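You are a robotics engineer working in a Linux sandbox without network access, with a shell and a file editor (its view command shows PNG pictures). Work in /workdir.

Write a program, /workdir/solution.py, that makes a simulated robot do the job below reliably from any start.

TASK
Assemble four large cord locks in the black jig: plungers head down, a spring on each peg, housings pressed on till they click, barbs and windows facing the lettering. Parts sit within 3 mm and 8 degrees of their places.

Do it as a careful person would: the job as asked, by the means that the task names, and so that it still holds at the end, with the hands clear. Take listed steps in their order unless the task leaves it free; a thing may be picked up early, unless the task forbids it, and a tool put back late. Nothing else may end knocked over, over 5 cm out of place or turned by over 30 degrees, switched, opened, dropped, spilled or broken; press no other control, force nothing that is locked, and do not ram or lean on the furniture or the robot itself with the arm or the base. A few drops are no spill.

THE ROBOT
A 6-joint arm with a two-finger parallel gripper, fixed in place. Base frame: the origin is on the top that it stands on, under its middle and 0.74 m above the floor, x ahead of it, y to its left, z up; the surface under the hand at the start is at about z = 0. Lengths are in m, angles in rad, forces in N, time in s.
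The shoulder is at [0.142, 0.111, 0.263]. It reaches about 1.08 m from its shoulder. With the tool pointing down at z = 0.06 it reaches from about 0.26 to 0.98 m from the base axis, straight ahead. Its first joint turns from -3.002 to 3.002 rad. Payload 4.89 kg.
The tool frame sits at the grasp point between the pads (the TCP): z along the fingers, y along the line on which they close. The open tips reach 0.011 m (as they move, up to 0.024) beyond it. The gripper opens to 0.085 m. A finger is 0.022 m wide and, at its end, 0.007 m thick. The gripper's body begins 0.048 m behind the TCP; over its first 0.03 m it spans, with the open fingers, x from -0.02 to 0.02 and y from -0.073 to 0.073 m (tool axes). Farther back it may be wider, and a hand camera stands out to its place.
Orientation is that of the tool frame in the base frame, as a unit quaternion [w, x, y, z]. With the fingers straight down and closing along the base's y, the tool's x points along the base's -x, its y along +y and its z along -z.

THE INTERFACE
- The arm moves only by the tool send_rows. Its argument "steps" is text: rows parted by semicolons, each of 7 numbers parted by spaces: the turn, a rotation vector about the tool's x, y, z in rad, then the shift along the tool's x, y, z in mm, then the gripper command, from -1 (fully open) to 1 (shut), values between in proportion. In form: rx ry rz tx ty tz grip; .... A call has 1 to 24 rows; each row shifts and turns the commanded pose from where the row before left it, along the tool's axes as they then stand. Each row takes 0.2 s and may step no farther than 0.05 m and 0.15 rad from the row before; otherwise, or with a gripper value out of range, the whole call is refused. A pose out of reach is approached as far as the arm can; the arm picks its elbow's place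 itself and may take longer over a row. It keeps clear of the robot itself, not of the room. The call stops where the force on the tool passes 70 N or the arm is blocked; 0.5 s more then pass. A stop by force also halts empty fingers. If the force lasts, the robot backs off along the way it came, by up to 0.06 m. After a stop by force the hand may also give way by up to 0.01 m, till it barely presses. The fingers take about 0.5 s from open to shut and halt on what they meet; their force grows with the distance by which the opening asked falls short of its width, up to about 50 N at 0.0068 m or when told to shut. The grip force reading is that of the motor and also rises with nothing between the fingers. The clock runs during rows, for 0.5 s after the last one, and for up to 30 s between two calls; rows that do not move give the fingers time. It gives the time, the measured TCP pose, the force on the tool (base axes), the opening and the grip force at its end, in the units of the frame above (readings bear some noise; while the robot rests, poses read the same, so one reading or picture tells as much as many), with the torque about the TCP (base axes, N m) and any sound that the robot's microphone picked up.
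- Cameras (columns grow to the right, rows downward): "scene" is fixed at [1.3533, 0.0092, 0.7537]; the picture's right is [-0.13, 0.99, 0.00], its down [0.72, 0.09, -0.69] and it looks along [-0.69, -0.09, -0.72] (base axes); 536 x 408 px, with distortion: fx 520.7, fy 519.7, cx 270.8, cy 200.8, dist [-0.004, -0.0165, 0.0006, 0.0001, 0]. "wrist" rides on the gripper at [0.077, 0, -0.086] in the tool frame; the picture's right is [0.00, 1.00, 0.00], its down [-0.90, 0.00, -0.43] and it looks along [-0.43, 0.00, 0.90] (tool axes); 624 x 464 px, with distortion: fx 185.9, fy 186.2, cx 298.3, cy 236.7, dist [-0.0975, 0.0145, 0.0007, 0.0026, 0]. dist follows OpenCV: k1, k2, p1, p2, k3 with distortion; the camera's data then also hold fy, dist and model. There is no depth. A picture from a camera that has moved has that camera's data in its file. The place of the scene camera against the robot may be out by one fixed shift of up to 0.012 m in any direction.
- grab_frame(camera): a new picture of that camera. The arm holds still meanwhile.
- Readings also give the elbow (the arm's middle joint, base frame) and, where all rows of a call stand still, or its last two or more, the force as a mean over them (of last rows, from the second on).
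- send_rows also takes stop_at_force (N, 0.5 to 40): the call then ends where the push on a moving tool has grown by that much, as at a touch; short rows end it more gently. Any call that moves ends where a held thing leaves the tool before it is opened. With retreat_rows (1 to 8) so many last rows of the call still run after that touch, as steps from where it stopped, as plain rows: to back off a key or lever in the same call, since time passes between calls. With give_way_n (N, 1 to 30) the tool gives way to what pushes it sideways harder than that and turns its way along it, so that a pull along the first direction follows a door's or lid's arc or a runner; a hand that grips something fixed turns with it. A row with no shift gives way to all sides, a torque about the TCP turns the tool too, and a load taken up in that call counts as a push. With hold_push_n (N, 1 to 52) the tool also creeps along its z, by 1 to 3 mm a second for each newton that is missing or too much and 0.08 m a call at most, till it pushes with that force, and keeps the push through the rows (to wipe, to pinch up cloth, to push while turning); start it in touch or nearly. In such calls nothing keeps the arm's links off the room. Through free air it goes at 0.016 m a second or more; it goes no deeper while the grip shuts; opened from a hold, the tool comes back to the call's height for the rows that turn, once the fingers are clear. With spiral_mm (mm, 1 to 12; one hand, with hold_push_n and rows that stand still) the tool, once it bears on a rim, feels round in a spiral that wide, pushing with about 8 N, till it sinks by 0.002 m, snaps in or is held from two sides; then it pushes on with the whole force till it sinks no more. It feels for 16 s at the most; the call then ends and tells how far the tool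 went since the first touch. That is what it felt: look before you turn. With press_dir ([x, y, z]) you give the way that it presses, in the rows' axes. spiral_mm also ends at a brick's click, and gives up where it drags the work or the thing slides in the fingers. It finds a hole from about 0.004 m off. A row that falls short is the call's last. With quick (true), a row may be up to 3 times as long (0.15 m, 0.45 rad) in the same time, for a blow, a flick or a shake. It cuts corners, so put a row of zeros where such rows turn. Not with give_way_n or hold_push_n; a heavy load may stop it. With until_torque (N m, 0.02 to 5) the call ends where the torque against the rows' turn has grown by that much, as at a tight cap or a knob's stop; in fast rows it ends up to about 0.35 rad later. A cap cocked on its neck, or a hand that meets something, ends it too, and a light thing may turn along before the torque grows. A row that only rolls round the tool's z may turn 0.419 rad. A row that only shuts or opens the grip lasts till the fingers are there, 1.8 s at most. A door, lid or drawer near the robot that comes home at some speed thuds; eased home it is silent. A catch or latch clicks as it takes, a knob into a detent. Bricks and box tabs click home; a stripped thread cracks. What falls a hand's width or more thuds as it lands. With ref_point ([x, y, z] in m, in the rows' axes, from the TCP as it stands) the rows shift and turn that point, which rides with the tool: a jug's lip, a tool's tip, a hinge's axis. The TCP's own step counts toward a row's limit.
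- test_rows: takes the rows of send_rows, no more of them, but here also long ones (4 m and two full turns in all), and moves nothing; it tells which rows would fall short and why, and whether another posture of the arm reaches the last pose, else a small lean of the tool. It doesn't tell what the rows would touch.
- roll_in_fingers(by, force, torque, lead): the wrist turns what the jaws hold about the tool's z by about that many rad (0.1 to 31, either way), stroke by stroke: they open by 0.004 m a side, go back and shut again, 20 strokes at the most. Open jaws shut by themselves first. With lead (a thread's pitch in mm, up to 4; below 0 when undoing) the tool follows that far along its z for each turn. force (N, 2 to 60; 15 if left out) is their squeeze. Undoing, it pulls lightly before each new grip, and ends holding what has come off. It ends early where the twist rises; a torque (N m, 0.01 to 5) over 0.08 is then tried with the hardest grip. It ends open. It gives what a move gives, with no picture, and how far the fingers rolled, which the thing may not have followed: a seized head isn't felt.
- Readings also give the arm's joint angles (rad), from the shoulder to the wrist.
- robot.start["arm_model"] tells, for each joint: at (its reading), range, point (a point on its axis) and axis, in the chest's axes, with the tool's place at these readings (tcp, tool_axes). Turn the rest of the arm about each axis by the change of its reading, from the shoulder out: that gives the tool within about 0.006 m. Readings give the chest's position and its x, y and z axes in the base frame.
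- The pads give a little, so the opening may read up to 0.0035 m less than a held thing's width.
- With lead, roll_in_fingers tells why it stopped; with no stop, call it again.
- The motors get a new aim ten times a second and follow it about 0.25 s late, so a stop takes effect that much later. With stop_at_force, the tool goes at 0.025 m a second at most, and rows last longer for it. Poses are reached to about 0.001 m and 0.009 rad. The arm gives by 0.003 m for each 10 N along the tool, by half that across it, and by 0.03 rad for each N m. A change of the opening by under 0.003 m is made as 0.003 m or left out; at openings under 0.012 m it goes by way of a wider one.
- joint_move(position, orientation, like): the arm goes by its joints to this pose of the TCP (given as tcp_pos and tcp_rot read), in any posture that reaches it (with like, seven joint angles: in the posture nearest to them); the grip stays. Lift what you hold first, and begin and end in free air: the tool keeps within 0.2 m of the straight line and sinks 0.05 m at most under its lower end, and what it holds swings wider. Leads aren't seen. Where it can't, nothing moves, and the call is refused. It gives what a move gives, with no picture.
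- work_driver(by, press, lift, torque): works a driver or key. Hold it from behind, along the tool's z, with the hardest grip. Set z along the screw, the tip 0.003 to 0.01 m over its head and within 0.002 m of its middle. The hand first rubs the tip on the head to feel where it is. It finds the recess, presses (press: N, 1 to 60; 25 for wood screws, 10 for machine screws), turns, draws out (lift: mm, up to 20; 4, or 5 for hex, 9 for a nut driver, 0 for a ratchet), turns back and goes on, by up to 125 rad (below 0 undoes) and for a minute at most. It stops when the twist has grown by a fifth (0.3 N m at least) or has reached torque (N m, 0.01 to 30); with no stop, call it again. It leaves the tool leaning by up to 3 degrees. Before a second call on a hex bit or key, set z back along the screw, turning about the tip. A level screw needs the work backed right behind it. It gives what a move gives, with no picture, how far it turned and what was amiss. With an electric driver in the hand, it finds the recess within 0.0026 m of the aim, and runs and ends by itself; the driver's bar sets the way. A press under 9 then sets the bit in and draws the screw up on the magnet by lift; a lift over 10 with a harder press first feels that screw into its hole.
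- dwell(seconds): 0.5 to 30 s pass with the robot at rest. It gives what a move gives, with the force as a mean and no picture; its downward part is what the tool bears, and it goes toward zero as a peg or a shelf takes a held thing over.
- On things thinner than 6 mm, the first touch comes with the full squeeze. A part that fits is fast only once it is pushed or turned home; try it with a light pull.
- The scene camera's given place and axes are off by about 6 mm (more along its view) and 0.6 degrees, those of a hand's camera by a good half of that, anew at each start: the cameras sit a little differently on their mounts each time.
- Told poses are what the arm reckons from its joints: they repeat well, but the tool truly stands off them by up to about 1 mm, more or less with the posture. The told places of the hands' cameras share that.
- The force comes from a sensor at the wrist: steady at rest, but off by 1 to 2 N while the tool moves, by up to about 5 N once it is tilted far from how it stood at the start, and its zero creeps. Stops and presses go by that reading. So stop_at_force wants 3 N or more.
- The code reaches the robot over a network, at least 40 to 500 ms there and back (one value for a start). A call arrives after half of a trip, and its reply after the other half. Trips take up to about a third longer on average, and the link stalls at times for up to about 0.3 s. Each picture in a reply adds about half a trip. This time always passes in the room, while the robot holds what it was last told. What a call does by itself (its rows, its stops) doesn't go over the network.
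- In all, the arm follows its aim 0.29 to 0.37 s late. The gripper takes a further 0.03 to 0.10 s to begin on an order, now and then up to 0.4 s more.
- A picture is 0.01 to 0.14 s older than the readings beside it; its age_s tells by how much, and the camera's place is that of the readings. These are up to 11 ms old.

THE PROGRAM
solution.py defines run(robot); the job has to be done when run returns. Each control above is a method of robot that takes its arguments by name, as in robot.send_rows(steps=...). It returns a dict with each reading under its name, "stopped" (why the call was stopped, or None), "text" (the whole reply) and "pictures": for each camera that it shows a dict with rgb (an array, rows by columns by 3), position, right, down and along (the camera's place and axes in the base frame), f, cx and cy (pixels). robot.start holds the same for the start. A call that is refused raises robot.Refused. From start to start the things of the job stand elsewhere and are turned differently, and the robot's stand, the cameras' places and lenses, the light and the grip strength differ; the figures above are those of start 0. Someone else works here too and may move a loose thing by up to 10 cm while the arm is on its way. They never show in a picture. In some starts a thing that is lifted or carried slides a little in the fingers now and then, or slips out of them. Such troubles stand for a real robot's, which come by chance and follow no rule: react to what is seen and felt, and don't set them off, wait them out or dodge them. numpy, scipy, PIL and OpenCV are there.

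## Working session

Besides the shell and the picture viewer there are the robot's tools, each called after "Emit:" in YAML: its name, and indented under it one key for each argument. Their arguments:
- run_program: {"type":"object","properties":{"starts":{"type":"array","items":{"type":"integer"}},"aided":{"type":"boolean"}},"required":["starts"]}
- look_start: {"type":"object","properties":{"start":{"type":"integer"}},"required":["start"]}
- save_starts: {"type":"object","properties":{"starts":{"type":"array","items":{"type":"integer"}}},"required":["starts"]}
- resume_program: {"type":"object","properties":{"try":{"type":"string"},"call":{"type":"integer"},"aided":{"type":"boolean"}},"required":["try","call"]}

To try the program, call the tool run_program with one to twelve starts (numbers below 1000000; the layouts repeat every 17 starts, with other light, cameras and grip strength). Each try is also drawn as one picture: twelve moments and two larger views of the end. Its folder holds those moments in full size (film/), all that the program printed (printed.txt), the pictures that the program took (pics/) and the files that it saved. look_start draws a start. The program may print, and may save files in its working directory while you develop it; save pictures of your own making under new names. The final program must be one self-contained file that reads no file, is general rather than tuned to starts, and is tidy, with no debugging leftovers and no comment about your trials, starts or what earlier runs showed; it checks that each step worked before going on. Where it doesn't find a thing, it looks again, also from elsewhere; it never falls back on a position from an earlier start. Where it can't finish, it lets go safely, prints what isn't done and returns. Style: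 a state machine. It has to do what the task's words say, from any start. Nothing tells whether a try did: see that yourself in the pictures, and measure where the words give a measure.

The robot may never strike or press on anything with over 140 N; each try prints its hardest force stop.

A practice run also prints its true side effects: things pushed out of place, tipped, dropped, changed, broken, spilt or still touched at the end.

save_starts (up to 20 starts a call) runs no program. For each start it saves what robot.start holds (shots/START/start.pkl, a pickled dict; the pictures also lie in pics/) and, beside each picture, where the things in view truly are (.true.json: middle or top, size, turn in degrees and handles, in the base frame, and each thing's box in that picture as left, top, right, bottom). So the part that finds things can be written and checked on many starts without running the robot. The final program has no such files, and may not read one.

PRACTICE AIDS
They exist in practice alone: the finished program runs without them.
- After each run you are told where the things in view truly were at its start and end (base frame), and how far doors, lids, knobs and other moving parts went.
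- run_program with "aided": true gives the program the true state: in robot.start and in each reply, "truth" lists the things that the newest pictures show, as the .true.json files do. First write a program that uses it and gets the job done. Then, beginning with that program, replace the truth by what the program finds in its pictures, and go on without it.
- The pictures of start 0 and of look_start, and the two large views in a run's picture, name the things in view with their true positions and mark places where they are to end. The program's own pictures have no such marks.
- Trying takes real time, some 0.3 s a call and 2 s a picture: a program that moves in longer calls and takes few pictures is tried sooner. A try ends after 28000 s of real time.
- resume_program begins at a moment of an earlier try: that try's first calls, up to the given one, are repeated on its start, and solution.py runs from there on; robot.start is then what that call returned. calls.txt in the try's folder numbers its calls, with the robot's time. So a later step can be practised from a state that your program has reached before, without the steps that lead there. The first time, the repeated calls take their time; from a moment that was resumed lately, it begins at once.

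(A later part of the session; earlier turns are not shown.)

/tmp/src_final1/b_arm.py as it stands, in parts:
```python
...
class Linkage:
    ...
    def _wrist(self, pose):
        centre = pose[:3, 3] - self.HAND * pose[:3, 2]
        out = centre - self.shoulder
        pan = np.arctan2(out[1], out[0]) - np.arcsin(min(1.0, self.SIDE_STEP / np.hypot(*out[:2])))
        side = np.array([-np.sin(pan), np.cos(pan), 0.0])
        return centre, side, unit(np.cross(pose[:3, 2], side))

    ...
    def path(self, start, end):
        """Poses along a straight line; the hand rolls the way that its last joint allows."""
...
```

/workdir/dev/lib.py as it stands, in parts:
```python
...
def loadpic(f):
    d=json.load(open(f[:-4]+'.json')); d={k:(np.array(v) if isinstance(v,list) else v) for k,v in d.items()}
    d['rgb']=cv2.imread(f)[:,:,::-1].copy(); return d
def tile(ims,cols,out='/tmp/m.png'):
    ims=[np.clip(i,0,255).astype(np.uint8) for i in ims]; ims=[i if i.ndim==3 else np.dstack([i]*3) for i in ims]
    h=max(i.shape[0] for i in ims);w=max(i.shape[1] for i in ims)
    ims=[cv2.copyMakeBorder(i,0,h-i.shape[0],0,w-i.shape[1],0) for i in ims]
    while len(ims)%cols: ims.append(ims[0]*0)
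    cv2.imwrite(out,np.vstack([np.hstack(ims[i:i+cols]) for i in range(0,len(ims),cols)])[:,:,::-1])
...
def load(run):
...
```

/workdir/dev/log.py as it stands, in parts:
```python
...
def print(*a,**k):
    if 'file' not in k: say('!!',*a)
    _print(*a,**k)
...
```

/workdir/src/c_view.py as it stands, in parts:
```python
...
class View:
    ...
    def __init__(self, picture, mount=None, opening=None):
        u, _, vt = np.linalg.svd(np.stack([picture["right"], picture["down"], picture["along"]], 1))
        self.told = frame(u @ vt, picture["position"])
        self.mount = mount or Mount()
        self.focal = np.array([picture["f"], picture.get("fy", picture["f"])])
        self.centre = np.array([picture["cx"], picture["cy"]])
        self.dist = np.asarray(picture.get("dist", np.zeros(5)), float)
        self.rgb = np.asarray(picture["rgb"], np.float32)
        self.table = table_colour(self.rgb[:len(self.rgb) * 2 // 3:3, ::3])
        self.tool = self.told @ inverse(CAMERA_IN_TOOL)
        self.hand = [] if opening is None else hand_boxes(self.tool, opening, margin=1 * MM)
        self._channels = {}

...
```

Emit:
run_program:
  starts: [139,140,141,142,143,144,145,146,147,148,149,150]
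  aided: false

```text
start 139: the program ran to its end; ended at 1891 s after 995 calls; force stops 0; side effects: none; picture: runs/064_start139/film.png
truly, at the start (base frame, m): large lock plunger middle [0.949, 0.012, 0.012], turned 123.0 degrees; large lock plunger middle [0.773, -0.005, 0.012], turned -64.0 degrees; large lock plunger middle [0.774, -0.093, 0.012], turned 145.0 degrees; large lock plunger middle [0.959, -0.204, 0.012], turned 132.0 degrees; large lock spring middle [0.504, -0.021, 0.023], turned 174.0 degrees; large lock housing middle [0.906, -0.202, 0.012], turned 116.0 degrees; large lock housing middle [0.883, -0.166, 0.007], turned 84.0 degrees; large lock housing middle [0.541, -0.141, 0.007], turned 134.0 degrees; large lock housing middle [0.786, -0.284, 0.007], turned -64.0 degrees; spring rack middle [0.561, -0.027, 0.011], turned 174.0 degrees; yellow cord tip middle [0.435, -0.164, 0.006], turned 180.0 degrees; yellow drawcord middle [0.415, -0.078, 0.003]; yellow cord tip middle [0.394, -0.164, 0.006], turned -180.0 degrees; red cord tip middle [0.349, -0.164, 0.006], turned 180.0 degrees; red drawcord middle [0.328, -0.078, 0.003]; red cord tip middle [0.308, -0.164, 0.006], turned -180.0 degrees
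truly, at the end (base frame, m): large lock housing middle [0.625, -0.145, 0.037], turned 180.0 degrees; large lock housing middle [0.676, -0.145, 0.037], turned -180.0 degrees; large lock housing middle [0.729, -0.145, 0.037], turned -180.0 degrees; large lock housing middle [0.781, -0.145, 0.037], turned 180.0 degrees; plunger rack middle [0.808, -0.05, 0.007], turned -180.0 degrees; spring rack middle [0.561, -0.027, 0.011], turned 174.0 degrees; housing rack middle [0.791, -0.215, 0.011], turned 176.0 degrees; yellow cord tip middle [0.435, -0.164, 0.006], turned 180.0 degrees; yellow drawcord middle [0.415, -0.078, 0.003]; yellow cord tip middle [0.394, -0.164, 0.006], turned -180.0 degrees; leaflet middle [0.713, -0.419, 0.133], turned 180.0 degrees; red cord tip middle [0.349, -0.164, 0.006], turned 180.0 degrees; red drawcord middle [0.328, -0.078, 0.003]; red cord tip middle [0.308, -0.164, 0.006], turned -180.0 degrees
move: the fingers do not reach the ground
move: the part has slipped from the fingers

start 140: the program ran to its end; ended at 1758 s after 810 calls; force stops 0; side effects: none; picture: runs/064_start140/film.png
truly, at the start (base frame, m): large lock plunger middle [0.909, -0.07, 0.012], turned 88.0 degrees; large lock plunger middle [0.716, -0.286, 0.012], turned 129.0 degrees; large lock plunger middle [0.496, -0.241, 0.012], turned 127.0 degrees; large lock plunger middle [0.521, -0.316, 0.012], turned 35.0 degrees; large lock housing middle [0.748, -0.381, 0.007], turned 31.0 degrees; large lock housing middle [0.69, -0.373, 0.007], turned -43.0 degrees; large lock housing middle [0.536, -0.069, 0.007], turned -151.0 degrees; large lock housing middle [0.847, -0.362, 0.007], turned -23.0 degrees; yellow drawcord middle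 [0.415, -0.178, 0.003]; yellow cord tip middle [0.435, -0.264, 0.006], turned 180.0 degrees; spring rack middle [0.696, -0.066, 0.011], turned 173.0 degrees; yellow cord tip middle [0.394, -0.264, 0.006], turned -180.0 degrees; red drawcord middle [0.328, -0.178, 0.003]; red cord tip middle [0.349, -0.264, 0.006], turned 180.0 degrees; red cord tip middle [0.308, -0.264, 0.006], turned -180.0 degrees; white drawcord middle [0.243, -0.178, 0.003]
truly, at the end (base frame, m): large lock housing middle [0.677, -0.245, 0.037], turned 180.0 degrees; large lock housing middle [0.729, -0.245, 0.037], turned 180.0 degrees; large lock housing middle [0.625, -0.245, 0.037], turned 180.0 degrees; large lock housing middle [0.781, -0.245, 0.037], turned 180.0 degrees; spring rack middle [0.696, -0.066, 0.011], turned 173.0 degrees; plunger rack middle [0.808, -0.15, 0.007], turned 180.0 degrees; housing rack middle [0.703, -0.335, 0.011], turned 180.0 degrees; yellow drawcord middle [0.415, -0.178, 0.003]; yellow cord tip middle [0.394, -0.264, 0.006], turned -180.0 degrees; leaflet middle [0.713, -0.519, 0.133], turned 180.0 degrees; red cord tip middle [0.349, -0.264, 0.006], turned 180.0 degrees; red drawcord middle [0.328, -0.178, 0.003]; red cord tip middle [0.308, -0.264, 0.006], turned -180.0 degrees

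start 141: the program ran to its end; ended at 1874 s after 959 calls; force stops 0; side effects: none; picture: runs/064_start141/film.png
truly, at the start (base frame, m): large lock plunger middle [0.82, -0.001, 0.012], turned 66.0 degrees; large lock plunger middle [0.565, -0.001, 0.012], turned -150.0 degrees; large lock spring middle [0.606, -0.052, 0.023], turned -176.0 degrees; large lock plunger middle [0.513, -0.182, 0.012], turned 90.0 degrees; large lock spring middle [0.568, -0.055, 0.023], turned -176.0 degrees; large lock plunger middle [0.892, -0.126, 0.012], turned -80.0 degrees; large lock spring middle [0.53, -0.058, 0.023], turned -176.0 degrees; large lock housing middle [0.558, -0.189, 0.007], turned -160.0 degrees; large lock housing middle [0.73, -0.093, 0.007], turned 31.0 degrees; large lock housing middle [0.469, -0.019, 0.007], turned -25.0 degrees; large lock housing middle [0.675, 0.011, 0.007], turned 105.0 degrees; red cord tip middle [0.349, -0.164, 0.006], turned 180.0 degrees; yellow cord tip middle [0.394, -0.164, 0.006], turned -180.0 degrees; red cord tip middle [0.308, -0.164, 0.006], turned -180.0 degrees; yellow cord tip middle [0.435, -0.164, 0.006], turned 180.0 degrees; white cord tip middle [0.263, -0.164, 0.006], turned 180.0 degrees
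truly, at the end (base frame, m): large lock housing middle [0.677, -0.145, 0.037], turned 180.0 degrees; large lock housing middle [0.729, -0.145, 0.037], turned -180.0 degrees; large lock housing middle [0.625, -0.145, 0.037], turned -180.0 degrees; large lock housing middle [0.781, -0.145, 0.037], turned 180.0 degrees; spring rack middle [0.586, -0.053, 0.011], turned -176.0 degrees; plunger rack middle [0.826, -0.055, 0.007], turned 180.0 degrees; housing rack middle [0.703, -0.235, 0.011], turned 180.0 degrees; yellow cord tip middle [0.436, -0.165, 0.006], turned 180.0 degrees; yellow drawcord middle [0.414, -0.079, 0.003]; yellow cord tip middle [0.393, -0.165, 0.006], turned -180.0 degrees; leaflet middle [0.817, -0.404, 0.133], turned 178.0 degrees; red drawcord middle [0.328, -0.078, 0.003]
fit: the part has slipped from the fingers
move: the part has slipped from the fingers

start 142: the program ran to its end; ended at 1664 s after 829 calls; force stops 0; side effects: none; picture: runs/064_start142/film.png
truly, at the start (base frame, m): large lock plunger middle [0.805, -0.371, 0.012], turned 71.0 degrees; large lock spring middle [0.562, -0.169, 0.023], turned -172.0 degrees; large lock plunger middle [0.77, -0.375, 0.012], turned -69.0 degrees; large lock plunger middle [0.794, -0.318, 0.003], turned 140.0 degrees; large lock plunger middle [0.439, -0.325, 0.012], turned -52.0 degrees; large lock housing middle [0.517, -0.313, 0.01], turned -53.0 degrees; large lock housing middle [0.889, -0.278, 0.007], turned 55.0 degrees; large lock housing middle [0.683, -0.131, 0.007], turned -33.0 degrees; large lock housing middle [0.574, -0.371, 0.007], turned -9.0 degrees; yellow drawcord middle [0.365, -0.228, 0.003]; spring rack middle [0.506, -0.177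, 0.011], turned -172.0 degrees; yellow cord tip middle [0.385, -0.314, 0.006], turned 180.0 degrees; red drawcord middle [0.278, -0.228, 0.003]; yellow cord tip middle [0.343, -0.314, 0.006], turned 180.0 degrees; red cord tip middle [0.299, -0.314, 0.006], turned 180.0 degrees; red cord tip middle [0.257, -0.314, 0.006], turned 180.0 degrees
truly, at the end (base frame, m): large lock housing middle [0.627, -0.295, 0.037], turned 179.0 degrees; large lock housing middle [0.679, -0.296, 0.037], turned 180.0 degrees; large lock housing middle [0.575, -0.295, 0.037], turned 180.0 degrees; large lock housing middle [0.731, -0.296, 0.037], turned -180.0 degrees; plunger rack middle [0.757, -0.2, 0.007], turned 180.0 degrees; spring rack middle [0.507, -0.177, 0.011], turned -172.0 degrees; housing rack middle [0.606, -0.411, 0.011], turned 171.0 degrees; yellow drawcord middle [0.365, -0.228, 0.003]; leaflet middle [0.662, -0.569, 0.133], turned 180.0 degrees; red cord tip middle [0.299, -0.314, 0.006], turned 180.0 degrees; red drawcord middle [0.278, -0.228, 0.003]; red cord tip middle [0.257, -0.314, 0.006], turned 180.0 degrees

start 143: the program ran to its end; ended at 2126 s after 1118 calls; force stops 0; side effects: none; picture: runs/064_start143/film.png
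truly, at the start (base frame, m): large lock plunger middle [0.669, -0.109, 0.012], turned -33.0 degrees; large lock spring middle [0.657, -0.044, 0.023], turned 176.0 degrees; large lock plunger middle [1.018, -0.088, 0.012], turned -72.0 degrees; large lock plunger middle [0.477, -0.197, 0.012], turned -163.0 degrees; large lock plunger middle [0.522, -0.097, 0.012], turned 118.0 degrees; large lock housing middle [0.703, 0.037, 0.007], turned -60.0 degrees; large lock housing middle [0.466, -0.01, 0.007], turned -123.0 degrees; large lock housing middle [0.851, -0.028, 0.007], turned -33.0 degrees; large lock housing middle [0.856, -0.179, 0.007], turned -33.0 degrees; yellow drawcord middle [0.415, -0.078, 0.003]; spring rack middle [0.6, -0.04, 0.011], turned 176.0 degrees; red drawcord middle [0.328, -0.078, 0.003]
truly, at the end (base frame, m): large lock plunger middle [0.625, -0.145, 0.028], turned -180.0 degrees; large lock spring middle [0.625, -0.145, 0.039], turned -82.0 degrees; large lock plunger middle [0.78, -0.145, 0.028], turned 180.0 degrees; large lock housing middle [0.729, -0.145, 0.037], turned 180.0 degrees; large lock housing middle [0.677, -0.145, 0.037], turned 180.0 degrees; large lock housing middle [0.78, -0.145, 0.037], turned 180.0 degrees; spring rack middle [0.601, -0.04, 0.011], turned 176.0 degrees; plunger rack middle [0.84, -0.061, 0.007], turned 167.0 degrees; housing rack middle [0.703, -0.235, 0.011], turned 180.0 degrees; yellow drawcord middle [0.415, -0.078, 0.003]; leaflet middle [0.702, -0.389, 0.133], turned -174.0 degrees; red cord tip middle [0.349, -0.164, 0.006], turned 180.0 degrees; red drawcord middle [0.328, -0.078, 0.003]
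fit: stopped above the jig
fit: the part has slipped from the fingers
move: the part has slipped from the fingers
No further housing was found that could be taken.
Not done: lock 4 lacks housing.

start 144: the program ran to its end; ended at 2996 s after 1359 calls; force stops 0; side effects: none; picture: runs/064_start144/film.png
truly, at the start (base frame, m): large lock plunger middle [0.715, 0.05, 0.012], turned 157.0 degrees; large lock plunger middle [0.976, -0.055, 0.012], turned 114.0 degrees; large lock plunger middle [0.502, -0.28, 0.012], turned 10.0 degrees; large lock plunger middle [0.715, -0.099, 0.012], turned 119.0 degrees; large lock spring middle [0.515, -0.015, 0.023], turned 178.0 degrees; large lock housing middle [0.928, 0.005, 0.007], turned -84.0 degrees; large lock housing middle [0.639, -0.103, 0.007], turned 91.0 degrees; large lock housing middle [0.564, -0.252, 0.007], turned 171.0 degrees; large lock housing middle [0.851, 0.019, 0.007], turned 164.0 degrees; yellow cord tip middle [0.435, -0.164, 0.006], turned 180.0 degrees; yellow cord tip middle [0.394, -0.164, 0.006], turned -180.0 degrees; red cord tip middle [0.349, -0.164, 0.006], turned 180.0 degrees; housing rack middle [0.703, -0.235, 0.011], turned 180.0 degrees; yellow drawcord middle [0.415, -0.078, 0.003]; red cord tip middle [0.308, -0.164, 0.006], turned -180.0 degrees; spring rack middle [0.572, -0.017, 0.011], turned 178.0 degrees
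truly, at the end (base frame, m): large lock housing middle [0.625, -0.145, 0.037], turned -180.0 degrees; large lock housing middle [0.729, -0.145, 0.037], turned -180.0 degrees; large lock housing middle [0.781, -0.145, 0.037], turned 180.0 degrees; large lock housing middle [0.677, -0.145, 0.037], turned 180.0 degrees; plunger rack middle [0.808, -0.05, 0.007], turned 180.0 degrees; spring rack middle [0.572, -0.017, 0.011], turned 178.0 degrees; housing rack middle [0.703, -0.235, 0.011], turned 180.0 degrees; yellow drawcord middle [0.415, -0.078, 0.003]; leaflet middle [0.801, -0.396, 0.133], turned -177.0 degrees
fit: the part has slipped from the fingers
fit: the part has slipped from the fingers
move: the part has slipped from the fingers
move: the spring is not in the fingers as it should be
move: the part has slipped from the fingers

start 145: the program ran to its end; ended at 1364 s after 723 calls; force stops 1, the hardest at 70 N; side effects: none; picture: runs/064_start145/film.png
truly, at the start (base frame, m): large lock plunger middle [0.566, -0.177, 0.012], turned -170.0 degrees; large lock plunger middle [0.433, -0.085, 0.012], turned -133.0 degrees; large lock plunger middle [0.383, -0.326, 0.012], turned -168.0 degrees; large lock plunger middle [0.701, -0.359, 0.012], turned 70.0 degrees; large lock housing middle [0.782, -0.269, 0.007], turned -150.0 degrees; large lock housing middle [0.523, -0.366, 0.013], turned -26.0 degrees; large lock housing middle [0.712, -0.273, 0.007], turned -58.0 degrees; large lock housing middle [0.71, -0.132, 0.007], turned -19.0 degrees; spring rack middle [0.418, -0.23, 0.011], turned -149.0 degrees; housing rack middle [0.528, -0.392, 0.011], turned -172.0 degrees; plunger rack middle [0.657, -0.192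, 0.007], turned -177.0 degrees; yellow cord tip middle [0.285, -0.314, 0.006], turned 180.0 degrees; yellow drawcord middle [0.265, -0.228, 0.003]; yellow cord tip middle [0.244, -0.314, 0.006], turned -180.0 degrees; leaflet middle [0.606, -0.555, 0.133], turned -179.0 degrees; red cord tip middle [0.199, -0.314, 0.006], turned 180.0 degrees
truly, at the end (base frame, m): large lock housing middle [0.63, -0.295, 0.037], turned -180.0 degrees; large lock housing middle [0.527, -0.295, 0.037], turned -180.0 degrees; large lock housing middle [0.579, -0.295, 0.037], turned 180.0 degrees; large lock housing middle [0.475, -0.295, 0.037], turned -180.0 degrees; plunger rack middle [0.659, -0.192, 0.007], turned -177.0 degrees; spring rack middle [0.418, -0.229, 0.011], turned -149.0 degrees; housing rack middle [0.528, -0.392, 0.011], turned -172.0 degrees; yellow drawcord middle [0.265, -0.228, 0.003]; leaflet middle [0.606, -0.555, 0.133], turned -179.0 degrees; red drawcord middle [0.178, -0.228, 0.003]

start 146: the program ran to its end; ended at 1729 s after 893 calls; force stops 1, the hardest at 70 N; side effects: none; picture: runs/064_start146/film.png
truly, at the start (base frame, m): large lock plunger middle [0.802, -0.075, 0.012], turned 63.0 degrees; large lock plunger middle [0.675, -0.092, 0.012], turned -152.0 degrees; large lock plunger middle [0.507, -0.084, 0.012], turned -108.0 degrees; large lock plunger middle [0.92, -0.303, 0.012], turned -109.0 degrees; large lock housing middle [0.954, -0.131, 0.007], turned 139.0 degrees; large lock housing middle [0.847, -0.07, 0.007], turned 174.0 degrees; large lock housing middle [0.855, -0.197, 0.007], turned 99.0 degrees; large lock housing middle [0.859, -0.31, 0.007], turned 139.0 degrees; spring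 rack middle [0.577, -0.157, 0.011], turned 177.0 degrees; plunger rack middle [0.808, -0.15, 0.007], turned 180.0 degrees; housing rack middle [0.703, -0.335, 0.011], turned 180.0 degrees; yellow drawcord middle [0.415, -0.178, 0.003]; yellow cord tip middle [0.435, -0.264, 0.006], turned 180.0 degrees; yellow cord tip middle [0.394, -0.264, 0.006], turned -180.0 degrees; red drawcord middle [0.328, -0.178, 0.003]; red cord tip middle [0.349, -0.264, 0.006], turned 180.0 degrees
truly, at the end (base frame, m): large lock housing middle [0.677, -0.245, 0.037], turned 180.0 degrees; large lock housing middle [0.625, -0.245, 0.037], turned 180.0 degrees; large lock housing middle [0.729, -0.245, 0.037], turned 180.0 degrees; large lock housing middle [0.781, -0.245, 0.037], turned 180.0 degrees; plunger rack middle [0.808, -0.15, 0.007], turned -180.0 degrees; spring rack middle [0.577, -0.157, 0.011], turned 177.0 degrees; housing rack middle [0.703, -0.335, 0.011], turned 180.0 degrees; yellow cord tip middle [0.435, -0.264, 0.006], turned 180.0 degrees; yellow drawcord middle [0.415, -0.178, 0.003]; leaflet middle [0.714, -0.506, 0.133], turned -179.0 degrees; yellow cord tip middle [0.394, -0.264, 0.006], turned -180.0 degrees; red cord tip middle [0.349, -0.264, 0.006], turned 180.0 degrees; red drawcord middle [0.328, -0.178, 0.003]; red cord tip middle [0.308, -0.264, 0.006], turned -180.0 degrees
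fit: the part has slipped from the fingers

start 147: the program ran to its end; ended at 1377 s after 722 calls; force stops 0; side effects: none; picture: runs/064_start147/film.png
truly, at the start (base frame, m): large lock plunger middle [0.488, 0.436, 0.012], turned 60.0 degrees; large lock plunger middle [0.574, 0.515, 0.012], turned -136.0 degrees; large lock plunger middle [0.485, 0.26, 0.012], turned -171.0 degrees; large lock plunger middle [0.443, 0.7, 0.012], turned -160.0 degrees; large lock housing middle [0.554, 0.667, 0.007], turned -114.0 degrees; large lock housing middle [0.652, 0.352, 0.012], turned 46.0 degrees; large lock housing middle [0.467, 0.322, 0.007], turned -40.0 degrees; large lock housing middle [0.483, 0.605, 0.007], turned 148.0 degrees; yellow cord tip middle [0.389, 0.227, 0.006], turned -135.0 degrees; yellow drawcord middle [0.313, 0.274, 0.003]; yellow cord tip middle [0.359, 0.198, 0.006], turned -135.0 degrees; red cord tip middle [0.328, 0.167, 0.006], turned -135.0 degrees; red drawcord middle [0.251, 0.212, 0.003]; red cord tip middle [0.298, 0.137, 0.006], turned -135.0 degrees; white cord tip middle [0.267, 0.106, 0.006], turned -135.0 degrees; white drawcord middle [0.191, 0.152, 0.003]
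truly, at the end (base frame, m): large lock housing middle [0.546, 0.411, 0.037], turned -135.0 degrees; large lock housing middle [0.619, 0.485, 0.037], turned -135.0 degrees; large lock housing middle [0.582, 0.448, 0.037], turned -135.0 degrees; large lock housing middle [0.509, 0.375, 0.037], turned -135.0 degrees; spring rack middle [0.423, 0.502, 0.011], turned -129.0 degrees; plunger rack middle [0.571, 0.571, 0.007], turned -135.0 degrees; housing rack middle [0.627, 0.366, 0.011], turned -135.0 degrees; yellow cord tip middle [0.389, 0.227, 0.006], turned -135.0 degrees; yellow drawcord middle [0.313, 0.274, 0.003]; yellow cord tip middle [0.359, 0.198, 0.006], turned -135.0 degrees; leaflet middle [0.803, 0.286, 0.133], turned -134.0 degrees; red cord tip middle [0.328, 0.167, 0.006], turned -135.0 degrees; red drawcord middle [0.251, 0.212, 0.003]; red cord tip middle [0.298, 0.137, 0.006], turned -135.0 degrees

start 148: the program ran to its end; ended at 1817 s after 990 calls; force stops 0; side effects: none; picture: runs/064_start148/film.png
truly, at the start (base frame, m): large lock plunger middle [0.853, -0.171, 0.012], turned 37.0 degrees; large lock plunger middle [0.681, 0.041, 0.012], turned -16.0 degrees; large lock plunger middle [0.488, -0.166, 0.012], turned -76.0 degrees; large lock spring middle [0.545, -0.083, 0.023], turned 173.0 degrees; large lock plunger middle [0.499, -0.227, 0.012], turned -49.0 degrees; large lock spring middle [0.508, -0.079, 0.023], turned 173.0 degrees; large lock housing middle [0.882, -0.064, 0.007], turned -156.0 degrees; large lock housing middle [0.743, 0.013, 0.007], turned -152.0 degrees; large lock housing middle [0.796, -0.197, 0.007], turned 126.0 degrees; large lock housing middle [0.769, -0.099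, 0.007], turned -157.0 degrees; leaflet middle [0.617, -0.407, 0.133], turned 180.0 degrees; yellow cord tip middle [0.344, -0.164, 0.006], turned -180.0 degrees; red cord tip middle [0.299, -0.164, 0.006], turned 180.0 degrees; yellow cord tip middle [0.385, -0.164, 0.006], turned 180.0 degrees; red cord tip middle [0.258, -0.164, 0.006], turned -180.0 degrees; white cord tip middle [0.213, -0.164, 0.006], turned 180.0 degrees
truly, at the end (base frame, m): large lock housing middle [0.627, -0.145, 0.037], turned -180.0 degrees; large lock housing middle [0.575, -0.145, 0.037], turned 180.0 degrees; large lock housing middle [0.731, -0.145, 0.037], turned 180.0 degrees; large lock housing middle [0.679, -0.145, 0.037], turned -180.0 degrees; spring rack middle [0.565, -0.086, 0.011], turned 173.0 degrees; plunger rack middle [0.758, -0.05, 0.007], turned 180.0 degrees; housing rack middle [0.653, -0.235, 0.011], turned 180.0 degrees; yellow cord tip middle [0.385, -0.164, 0.006], turned 180.0 degrees; yellow drawcord middle [0.365, -0.078, 0.003]; leaflet middle [0.617, -0.407, 0.133], turned 180.0 degrees; yellow cord tip middle [0.344, -0.164, 0.006], turned -180.0 degrees; red cord tip middle [0.299, -0.164, 0.006], turned 180.0 degrees; red drawcord middle [0.278, -0.078, 0.003]
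fit: the part has slipped from the fingers
take_off: the plunger does not sit as it should
fit: the part has slipped from the fingers

start 149: the program ran to its end; ended at 1577 s after 788 calls; force stops 0; side effects: none; picture: runs/064_start149/film.png
truly, at the start (base frame, m): large lock plunger middle [0.788, -0.297, 0.012], turned 3.0 degrees; large lock plunger middle [0.721, -0.34, 0.012], turned -54.0 degrees; large lock plunger middle [0.673, -0.329, 0.012], turned -153.0 degrees; large lock plunger middle [0.578, -0.196, 0.012], turned -122.0 degrees; large lock housing middle [0.445, -0.348, 0.007], turned 51.0 degrees; large lock housing middle [0.754, -0.247, 0.007], turned 9.0 degrees; large lock housing middle [0.433, -0.408, 0.007], turned -171.0 degrees; large lock housing middle [0.356, -0.163, 0.007], turned -26.0 degrees; spring rack middle [0.495, -0.251, 0.011], turned 177.0 degrees; housing rack middle [0.603, -0.385, 0.011], turned 180.0 degrees; yellow cord tip middle [0.335, -0.314, 0.006], turned 180.0 degrees; plunger rack middle [0.708, -0.2, 0.007], turned 180.0 degrees; yellow drawcord middle [0.315, -0.228, 0.003]; yellow cord tip middle [0.294, -0.314, 0.006], turned -180.0 degrees; red cord tip middle [0.249, -0.314, 0.006], turned 180.0 degrees; red drawcord middle [0.228, -0.228, 0.003]
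truly, at the end (base frame, m): large lock housing middle [0.577, -0.295, 0.037], turned -180.0 degrees; large lock housing middle [0.681, -0.295, 0.037], turned -180.0 degrees; large lock housing middle [0.525, -0.295, 0.037], turned -180.0 degrees; large lock housing middle [0.629, -0.295, 0.037], turned -180.0 degrees; plunger rack middle [0.708, -0.2, 0.007], turned 180.0 degrees; spring rack middle [0.495, -0.251, 0.011], turned 177.0 degrees; housing rack middle [0.603, -0.385, 0.011], turned 180.0 degrees; yellow cord tip middle [0.335, -0.314, 0.006], turned 180.0 degrees; yellow drawcord middle [0.315, -0.228, 0.003]; leaflet middle [0.728, -0.551, 0.133], turned -177.0 degrees

start 150: the program ran to its end; ended at 2215 s after 1003 calls; force stops 0; side effects: none; picture: runs/064_start150/film.png
truly, at the start (base frame, m): large lock plunger middle [0.897, -0.035, 0.012], turned -136.0 degrees; large lock spring middle [0.681, -0.084, 0.023], turned 174.0 degrees; large lock plunger middle [0.611, -0.387, 0.012], turned 83.0 degrees; large lock spring middle [0.643, -0.08, 0.023], turned 174.0 degrees; large lock plunger middle [0.903, -0.127, 0.012], turned 74.0 degrees; large lock spring middle [0.605, -0.077, 0.023], turned 174.0 degrees; large lock plunger middle [0.489, -0.225, 0.012], turned -166.0 degrees; large lock spring middle [0.568, -0.073, 0.023], turned 174.0 degrees; large lock housing middle [0.581, -0.159, 0.013], turned -83.0 degrees; large lock housing middle [0.468, -0.137, 0.007], turned 65.0 degrees; large lock housing middle [0.772, -0.39, 0.007], turned 154.0 degrees; large lock housing middle [0.574, -0.285, 0.007], turned -148.0 degrees; spring rack middle [0.624, -0.078, 0.011], turned 174.0 degrees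; plunger rack middle [0.683, -0.148, 0.007], turned -179.0 degrees; yellow drawcord middle [0.415, -0.178, 0.003]; red drawcord middle [0.328, -0.178, 0.003]
truly, at the end (base frame, m): large lock plunger middle [0.677, -0.245, 0.028], turned -180.0 degrees; large lock plunger middle [0.625, -0.245, 0.028], turned 180.0 degrees; large lock plunger middle [0.729, -0.245, 0.028], turned 180.0 degrees; large lock plunger middle [0.78, -0.245, 0.028], turned -180.0 degrees; large lock housing middle [0.729, -0.245, 0.037], turned -180.0 degrees; large lock housing middle [0.625, -0.245, 0.037], turned -180.0 degrees; large lock housing middle [0.677, -0.245, 0.037], turned -180.0 degrees; large lock housing middle [0.78, -0.245, 0.037], turned -180.0 degrees; plunger rack middle [0.684, -0.148, 0.007], turned -179.0 degrees; spring rack middle [0.625, -0.078, 0.011], turned 175.0 degrees; housing rack middle [0.677, -0.31, 0.011], turned -176.0 degrees; yellow cord tip middle [0.435, -0.264, 0.006], turned 180.0 degrees; yellow drawcord middle [0.415, -0.178, 0.003]; yellow cord tip middle [0.394, -0.264, 0.006], turned -180.0 degrees; leaflet middle [0.713, -0.519, 0.133], turned 180.0 degrees; red cord tip middle [0.349, -0.264, 0.006], turned 180.0 degrees
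fit: the part has slipped from the fingers
fit: the part has slipped from the fingers
take_off: the spring does not sit as it should
```

```bash
cd /workdir; ls runs/064_start143 runs/064_start143/film; ls runs/064_start143/pics | wc -l; grep -n -i "left the tool\|thud\|heard" runs/064_start143/calls.txt | cut -c1-250 | head -30; tail -3 runs/064_start143/calls.txt | cut -c1-250
```

```text
runs/064_start143:
calls.txt
film
film.png
pics
printed.txt
solution.py

runs/064_start143/film:
00_0s.png
01_37s.png
02_114s.png
03_204s.png
04_318s.png
05_512s.png
06_706s.png
07_973s.png
08_1205s.png
09_1485s.png
10_1740s.png
11_2126s.png
596
1116 2123.7 s send_rows
1117 2124.8 s send_rows
1118 2126.1 s send_rows
```

View /workdir/runs/064_start143/film.png

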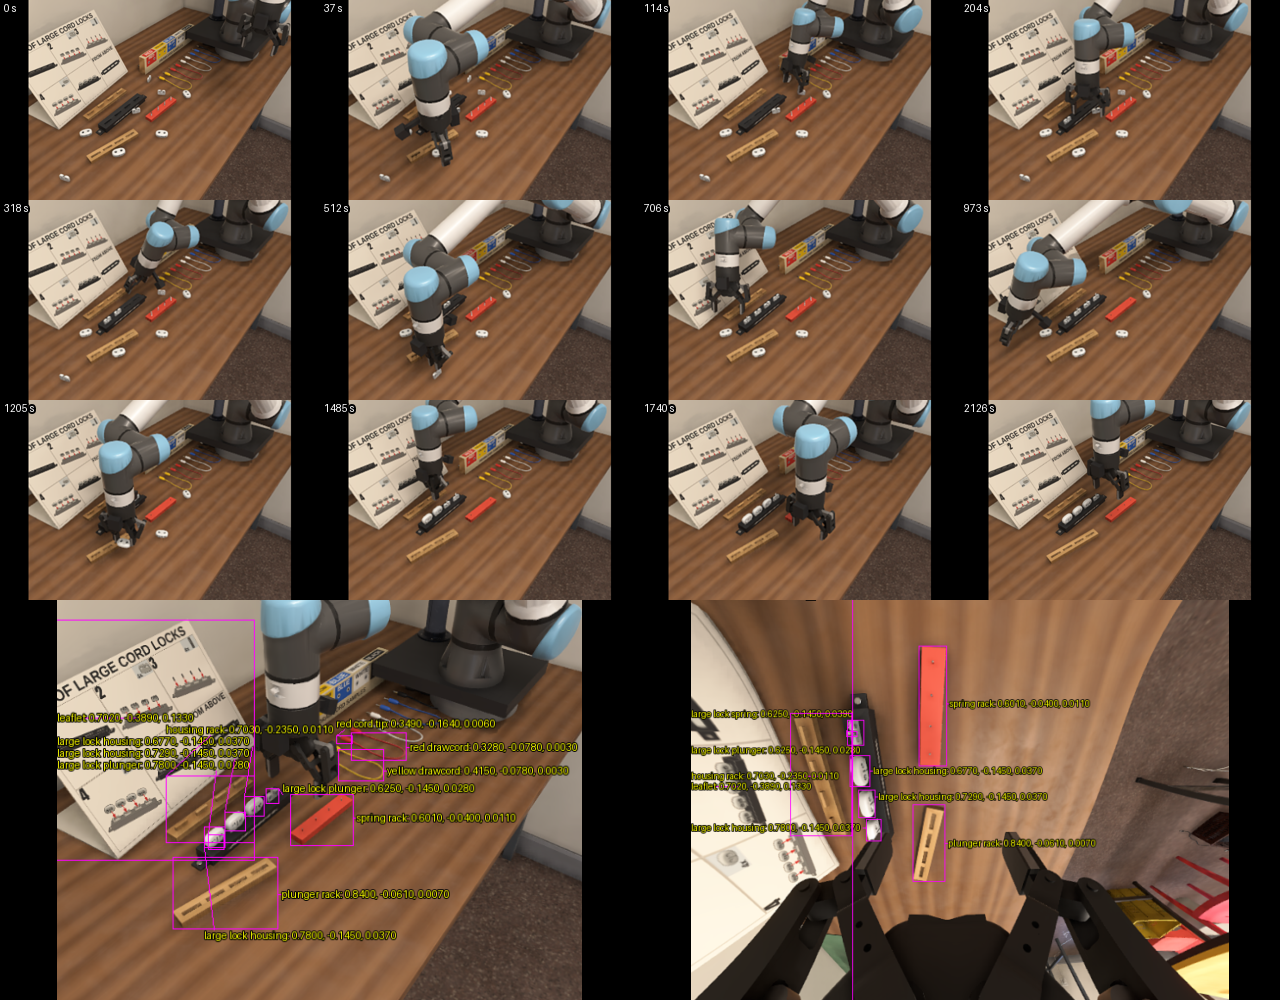

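```bash
cd /workdir; ls runs/064_start143/pics | grep scene; awk '$2>1480 && $2<1800' runs/064_start143/calls.txt | awk '{print $1,$2,$4}' | tr '\n' ';' | cut -c1-5000; python - <<'E'
import cv2,numpy as np
ims=[cv2.imread('/workdir/runs/064_start143/film/'+n) for n in ('09_1485s.png','10_1740s.png','11_2126s.png')]
print([i.shape for i in ims])
cv2.imwrite('/tmp/m.png',np.hstack(ims))
E
```

```text
000_scene.json
000_scene.png
003_scene.json
003_scene.png
006_scene.json
006_scene.png
009_scene.json
009_scene.png
790 1481.5 send_rows;791 1482.6 send_rows;792 1483.7 send_rows;793 1485.0 send_rows;794 1486.4 send_rows;795 1489.7 send_rows;796 1489.8 grab_frame;797 1493.3 send_rows;798 1493.3 grab_frame;799 1495.5 send_rows;800 1495.5 grab_frame;801 1500.9 send_rows;802 1500.9 grab_frame;803 1504.2 send_rows;804 1504.3 grab_frame;805 1506.8 send_rows;806 1506.9 grab_frame;807 1510.6 send_rows;808 1511.8 send_rows;809 1514.3 send_rows;810 1514.4 grab_frame;811 1515.9 send_rows;812 1520.2 send_rows;813 1522.0 send_rows;814 1523.5 send_rows;815 1524.7 send_rows;816 1526.0 send_rows;817 1531.5 send_rows;818 1532.5 send_rows;819 1536.2 send_rows;820 1538.8 send_rows;821 1539.9 send_rows;822 1541.0 send_rows;823 1542.0 send_rows;824 1543.3 send_rows;825 1544.6 send_rows;826 1548.2 send_rows;827 1548.3 grab_frame;828 1551.6 send_rows;829 1551.7 grab_frame;830 1555.2 send_rows;831 1555.3 grab_frame;832 1557.7 send_rows;833 1557.7 grab_frame;834 1563.3 send_rows;835 1564.2 send_rows;836 1564.2 grab_frame;837 1566.5 send_rows;838 1567.6 send_rows;839 1572.1 send_rows;840 1572.1 grab_frame;841 1573.7 send_rows;842 1577.9 send_rows;843 1579.5 send_rows;844 1581.0 send_rows;845 1582.4 send_rows;846 1583.9 send_rows;847 1585.4 send_rows;848 1587.0 send_rows;849 1588.3 send_rows;850 1593.8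 send_rows;851 1596.2 send_rows;852 1599.9 send_rows;853 1602.0 send_rows;854 1603.1 send_rows;855 1604.1 send_rows;856 1605.2 send_rows;857 1606.5 send_rows;858 1607.5 send_rows;859 1613.0 send_rows;860 1614.9 send_rows;861 1615.0 grab_frame;862 1617.9 send_rows;863 1618.0 grab_frame;864 1620.9 send_rows;865 1621.0 grab_frame;866 1622.8 send_rows;867 1624.1 send_rows;868 1629.6 send_rows;869 1630.6 send_rows;870 1630.7 grab_frame;871 1632.2 send_rows;872 1633.7 send_rows;873 1635.1 send_rows;874 1636.6 send_rows;875 1638.1 send_rows;876 1642.3 send_rows;877 1643.4 send_rows;878 1644.7 send_rows;879 1650.2 send_rows;880 1652.0 send_rows;881 1653.5 send_rows;882 1655.0 send_rows;883 1656.5 send_rows;884 1657.9 send_rows;885 1659.4 send_rows;886 1665.0 send_rows;887 1666.1 send_rows;888 1667.2 send_rows;889 1668.2 send_rows;890 1669.5 send_rows;891 1671.2 send_rows;892 1673.4 send_rows;893 1673.5 grab_frame;894 1675.6 send_rows;895 1675.7 grab_frame;896 1677.8 send_rows;897 1677.9 grab_frame;898 1679.4 send_rows;899 1680.7 send_rows;900 1682.9 send_rows;901 1684.6 send_rows;902 1686.1 send_rows;903 1687.5 send_rows;904 1689.0 send_rows;905 1690.5 send_rows;906 1691.9 send_rows;907 1695.0 send_rows;908 1698.0 send_rows;909 1702.3 send_rows;910 1703.4 send_rows;911 1704.4 send_rows;912 1705.7 send_rows;913 1707.2 send_rows;914 1709.4 send_rows;915 1709.5 grab_frame;916 1711.6 send_rows;917 1711.7 grab_frame;918 1713.8 send_rows;919 1713.9 grab_frame;920 1717.8 send_rows;921 1717.9 grab_frame;922 1720.6 send_rows;923 1720.7 grab_frame;924 1724.0 send_rows;925 1724.1 grab_frame;926 1726.6 send_rows;927 1726.7 grab_frame;928 1729.4 send_rows;929 1729.5 grab_frame;930 1732.0 send_rows;931 1732.0 grab_frame;932 1734.6 send_rows;933 1734.6 grab_frame;934 1737.0 send_rows;935 1737.0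 grab_frame;936 1739.5 send_rows;937 1739.6 grab_frame;938 1745.1 send_rows;939 1746.0 send_rows;940 1746.1 grab_frame;941 1748.6 send_rows;942 1748.7 grab_frame;943 1751.2 send_rows;944 1751.3 grab_frame;945 1754.4 send_rows;946 1754.5 grab_frame;947 1760.0 send_rows;948 1765.5 send_rows;949 1767.0 send_rows;950 1767.0 grab_frame;951 1772.6 send_rows;952 1778.1 send_rows;953 1779.3 send_rows;954 1779.4 grab_frame;955 1792.4 send_rows;956 1794.0 send_rows;957 1794.0 grab_frame;958 1796.8 send_rows;959 1796.8 grab_frame;960 1799.3 send_rows;961 1799.4 grab_frame;
[(400, 640, 3), (400, 640, 3), (400, 640, 3)]
```

View /tmp/m.png

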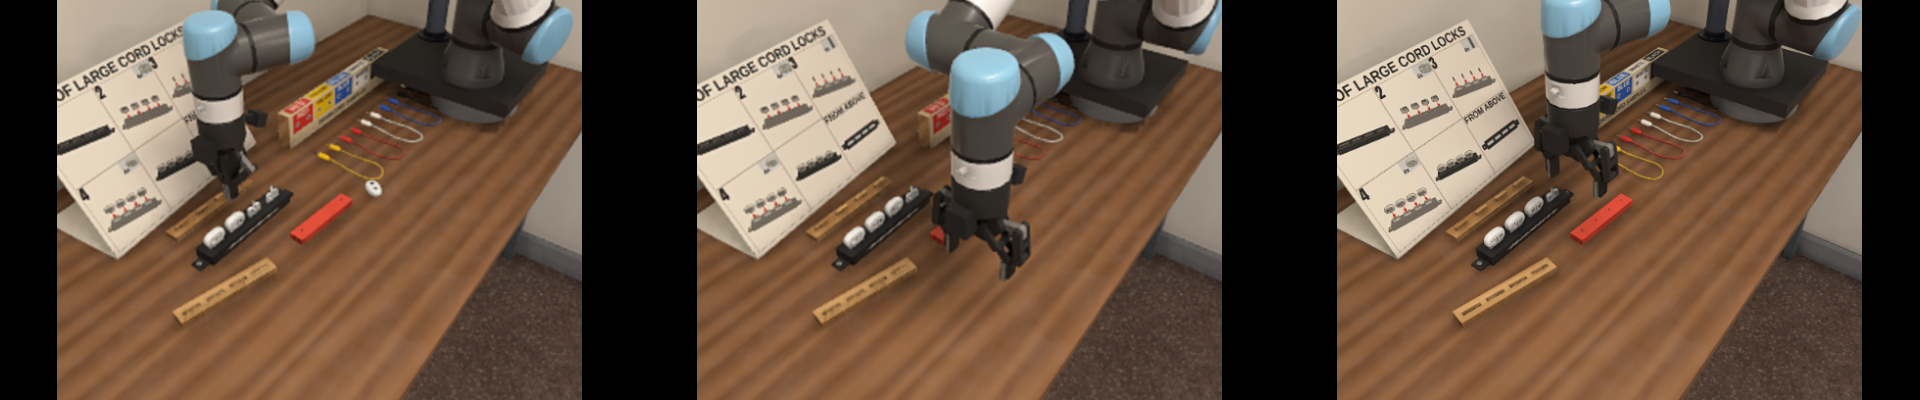

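```bash
cd /workdir; python - <<'E'
exec(open('dev/lib.py').read())
fs=sorted(glob.glob('runs/064_start143/pics/*_wrist.png'))
print(len(fs),fs[-3:])
import os
for f in fs:
    d=json.load(open(f[:-4]+'.json'))
    if 190<=int(os.path.basename(f)[:3])<=192: print(f,d)
fr=[l.split() for l in open('runs/064_start143/calls.txt') if 'grab_frame' in l]
print(len(fr)); print([(i+1,x[0]) for i,x in enumerate(fr) if 860<int(x[0])<1000])
E
```

```text
294 ['runs/064_start143/pics/992_wrist.png', 'runs/064_start143/pics/995_wrist.png', 'runs/064_start143/pics/998_wrist.png']
296
[(198, '861'), (199, '863'), (200, '865'), (201, '870'), (202, '893'), (203, '895'), (204, '897'), (205, '915'), (206, '917'), (207, '919'), (208, '921'), (209, '923'), (210, '925'), (211, '927'), (212, '929'), (213, '931'), (214, '933'), (215, '935'), (216, '937'), (217, '940'), (218, '942'), (219, '944'), (220, '946'), (221, '950'), (222, '954'), (223, '957'), (224, '959'), (225, '961'), (226, '963'), (227, '965'), (228, '967'), (229, '970'), (230, '972'), (231, '974'), (232, '976'), (233, '978'), (234, '980'), (235, '982'), (236, '984'), (237, '986'), (238, '988'), (239, '990'), (240, '992'), (241, '994'), (242, '996'), (243, '998')]
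```

```bash
cd /workdir; ls runs/064_start143/pics | grep png | sort -n | tail -100 | tr '\n' ' '; python - <<'E'
exec(open('dev/lib.py').read())
import os
fs=sorted(glob.glob('runs/064_start143/pics/*_wrist.png'),key=lambda f:int(os.path.basename(f).split('_')[0]))
sel=[f for f in fs if 860<=int(os.path.basename(f).split('_')[0])<=935][:12]
ims=[]
for f in sel:
    d=loadpic(f); im=d['rgb']; cv2.putText(im,os.path.basename(f)[:4]+str(np.round(d['position'],2)),(5,20),0,.6,(255,255,0),2); ims.append(cv2.resize(im,None,fx=.75,fy=.75,interpolation=cv2.INTER_AREA))
tile(ims,4)
E
```

```text
896_wrist.png 917_wrist.png 919_wrist.png 921_wrist.png 926_wrist.png 950_wrist.png 952_wrist.png 954_wrist.png 972_wrist.png 974_wrist.png 976_wrist.png 978_wrist.png 980_wrist.png 982_wrist.png 984_wrist.png 986_wrist.png 988_wrist.png 990_wrist.png 992_wrist.png 995_wrist.png 998_wrist.png 1000_wrist.png 1002_wrist.png 1004_wrist.png 1008_wrist.png 1012_wrist.png 1015_wrist.png 1017_wrist.png 1019_wrist.png 1021_wrist.png 1023_wrist.png 1025_wrist.png 1028_wrist.png 1030_wrist.png 1032_wrist.png 1034_wrist.png 1036_wrist.png 1038_wrist.png 1041_wrist.png 1043_wrist.png 1045_wrist.png 1047_wrist.png 1049_wrist.png 1051_wrist.png 1053_wrist.png 1055_wrist.png 1057_wrist.png 1059_wrist.png 1061_wrist.png 1063_wrist.png 1065_wrist.png 1067_wrist.png 1069_wrist.png 1071_wrist.png 1073_wrist.png 1076_wrist.png 1078_wrist.png 1080_wrist.png 1082_wrist.png 1086_wrist.png 1091_wrist.png 1093_wrist.png 1095_wrist.png 1097_wrist.png 1099_wrist.png 1101_wrist.png 1103_wrist.png 1105_wrist.png 1107_wrist.png 1109_wrist.png 1111_wrist.png 1113_wrist.png 1115_wrist.png 1117_wrist.png 1119_wrist.png 1121_wrist.png 1123_wrist.png 1125_wrist.png 1127_wrist.png 1129_wrist.png 1131_wrist.png 1133_wrist.png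 1136_wrist.png 1138_wrist.png 1141_wrist.png 1143_wrist.png 1147_wrist.png 1151_wrist.png 1153_wrist.png 1155_wrist.png 1157_wrist.png 1159_wrist.png 1161_wrist.png 1163_wrist.png 1165_wrist.png 1167_wrist.png 1169_wrist.png 1171_wrist.png 1173_wrist.png 1175_wrist.png 
```

View /tmp/m.png

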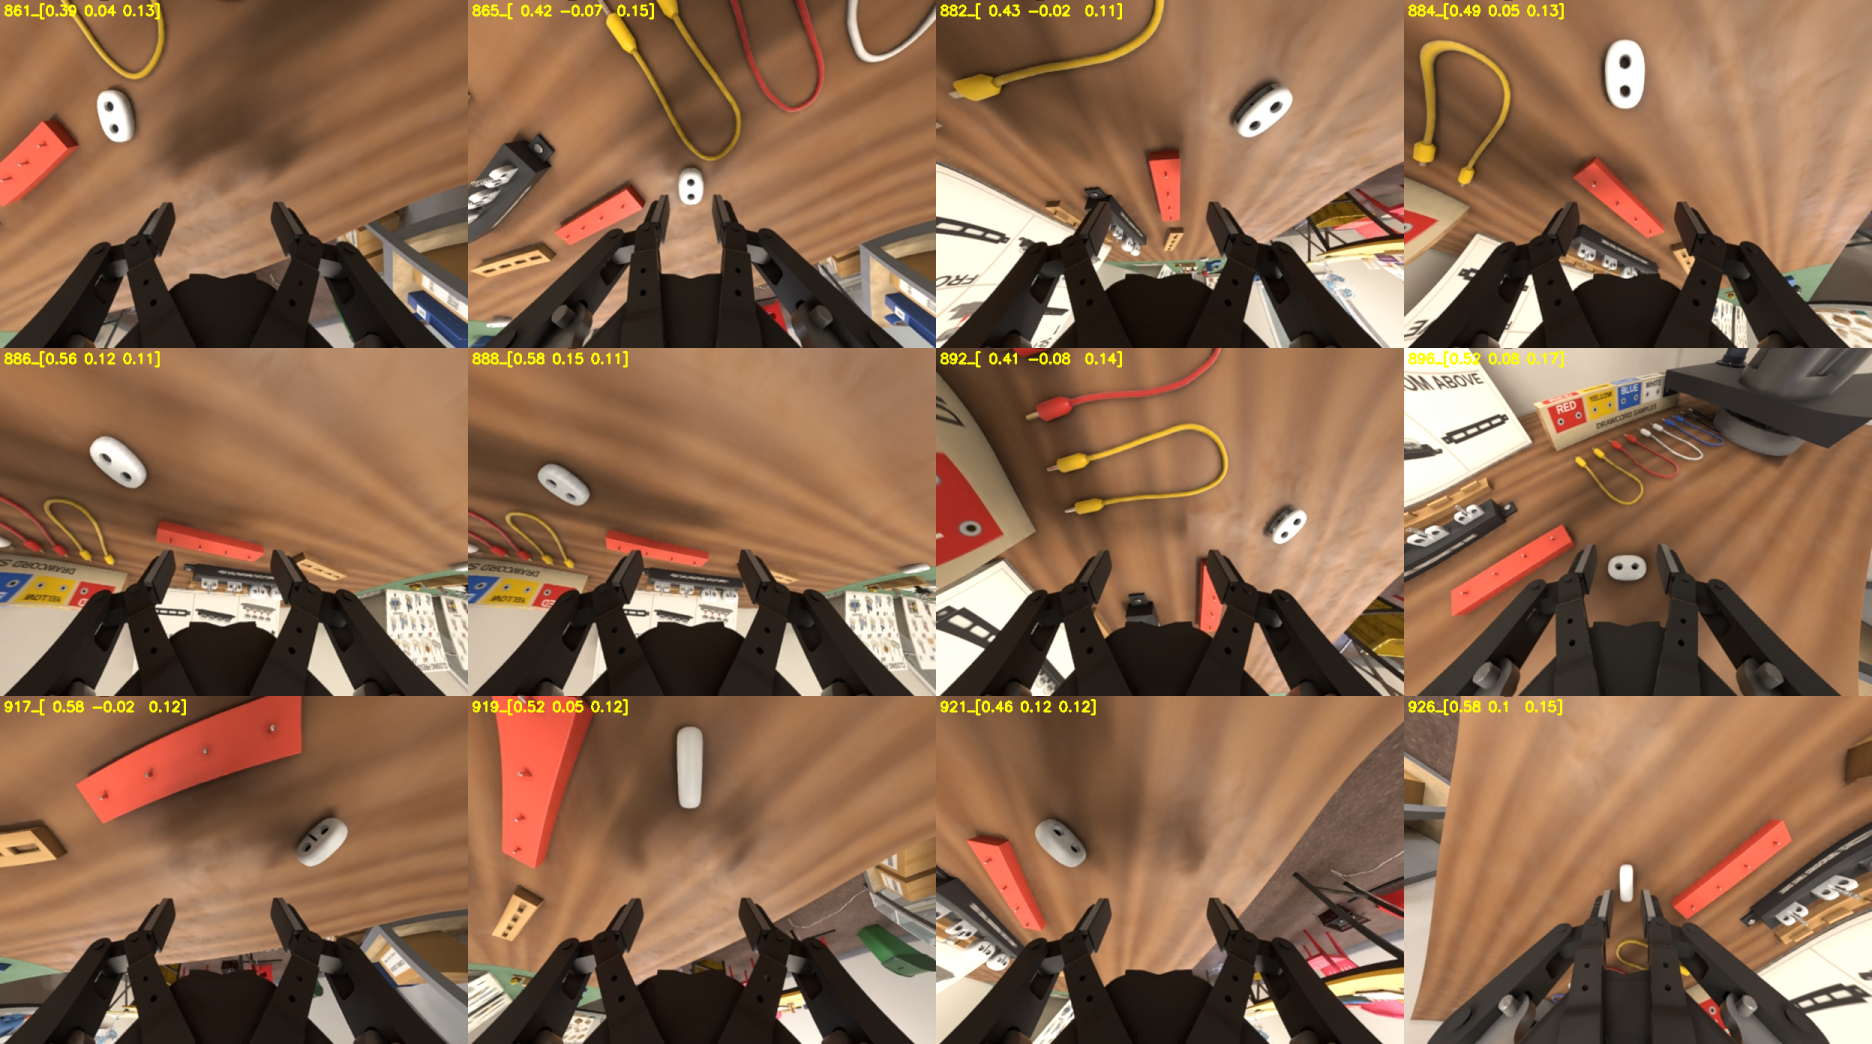

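```bash
cd /workdir; python - <<'E'
exec(open('dev/lib.py').read())
import os
n=lambda f:int(os.path.basename(f).split('_')[0])
fs=sorted(glob.glob('runs/064_start143/pics/*_wrist.png'),key=n)
print([n(f) for f in fs if 700<n(f)<865])
sel=[f for f in fs if 745<=n(f)<=860][-24:]
ims=[]
for f in sel:
    d=loadpic(f); im=d['rgb']; cv2.putText(im,os.path.basename(f)[:4]+str(np.round(d['position'],2)),(5,20),0,.8,(255,255,0),2); ims.append(cv2.resize(im,None,fx=.5,fy=.5,interpolation=cv2.INTER_AREA))
tile(ims,6)
E
```

```text
[701, 703, 705, 707, 710, 712, 714, 716, 718, 735, 737, 739, 752, 754, 756, 758, 760, 774, 776, 778, 780, 782, 784, 788, 806, 809, 811, 816, 831, 833, 835, 851, 853, 855, 857, 859, 861]
```

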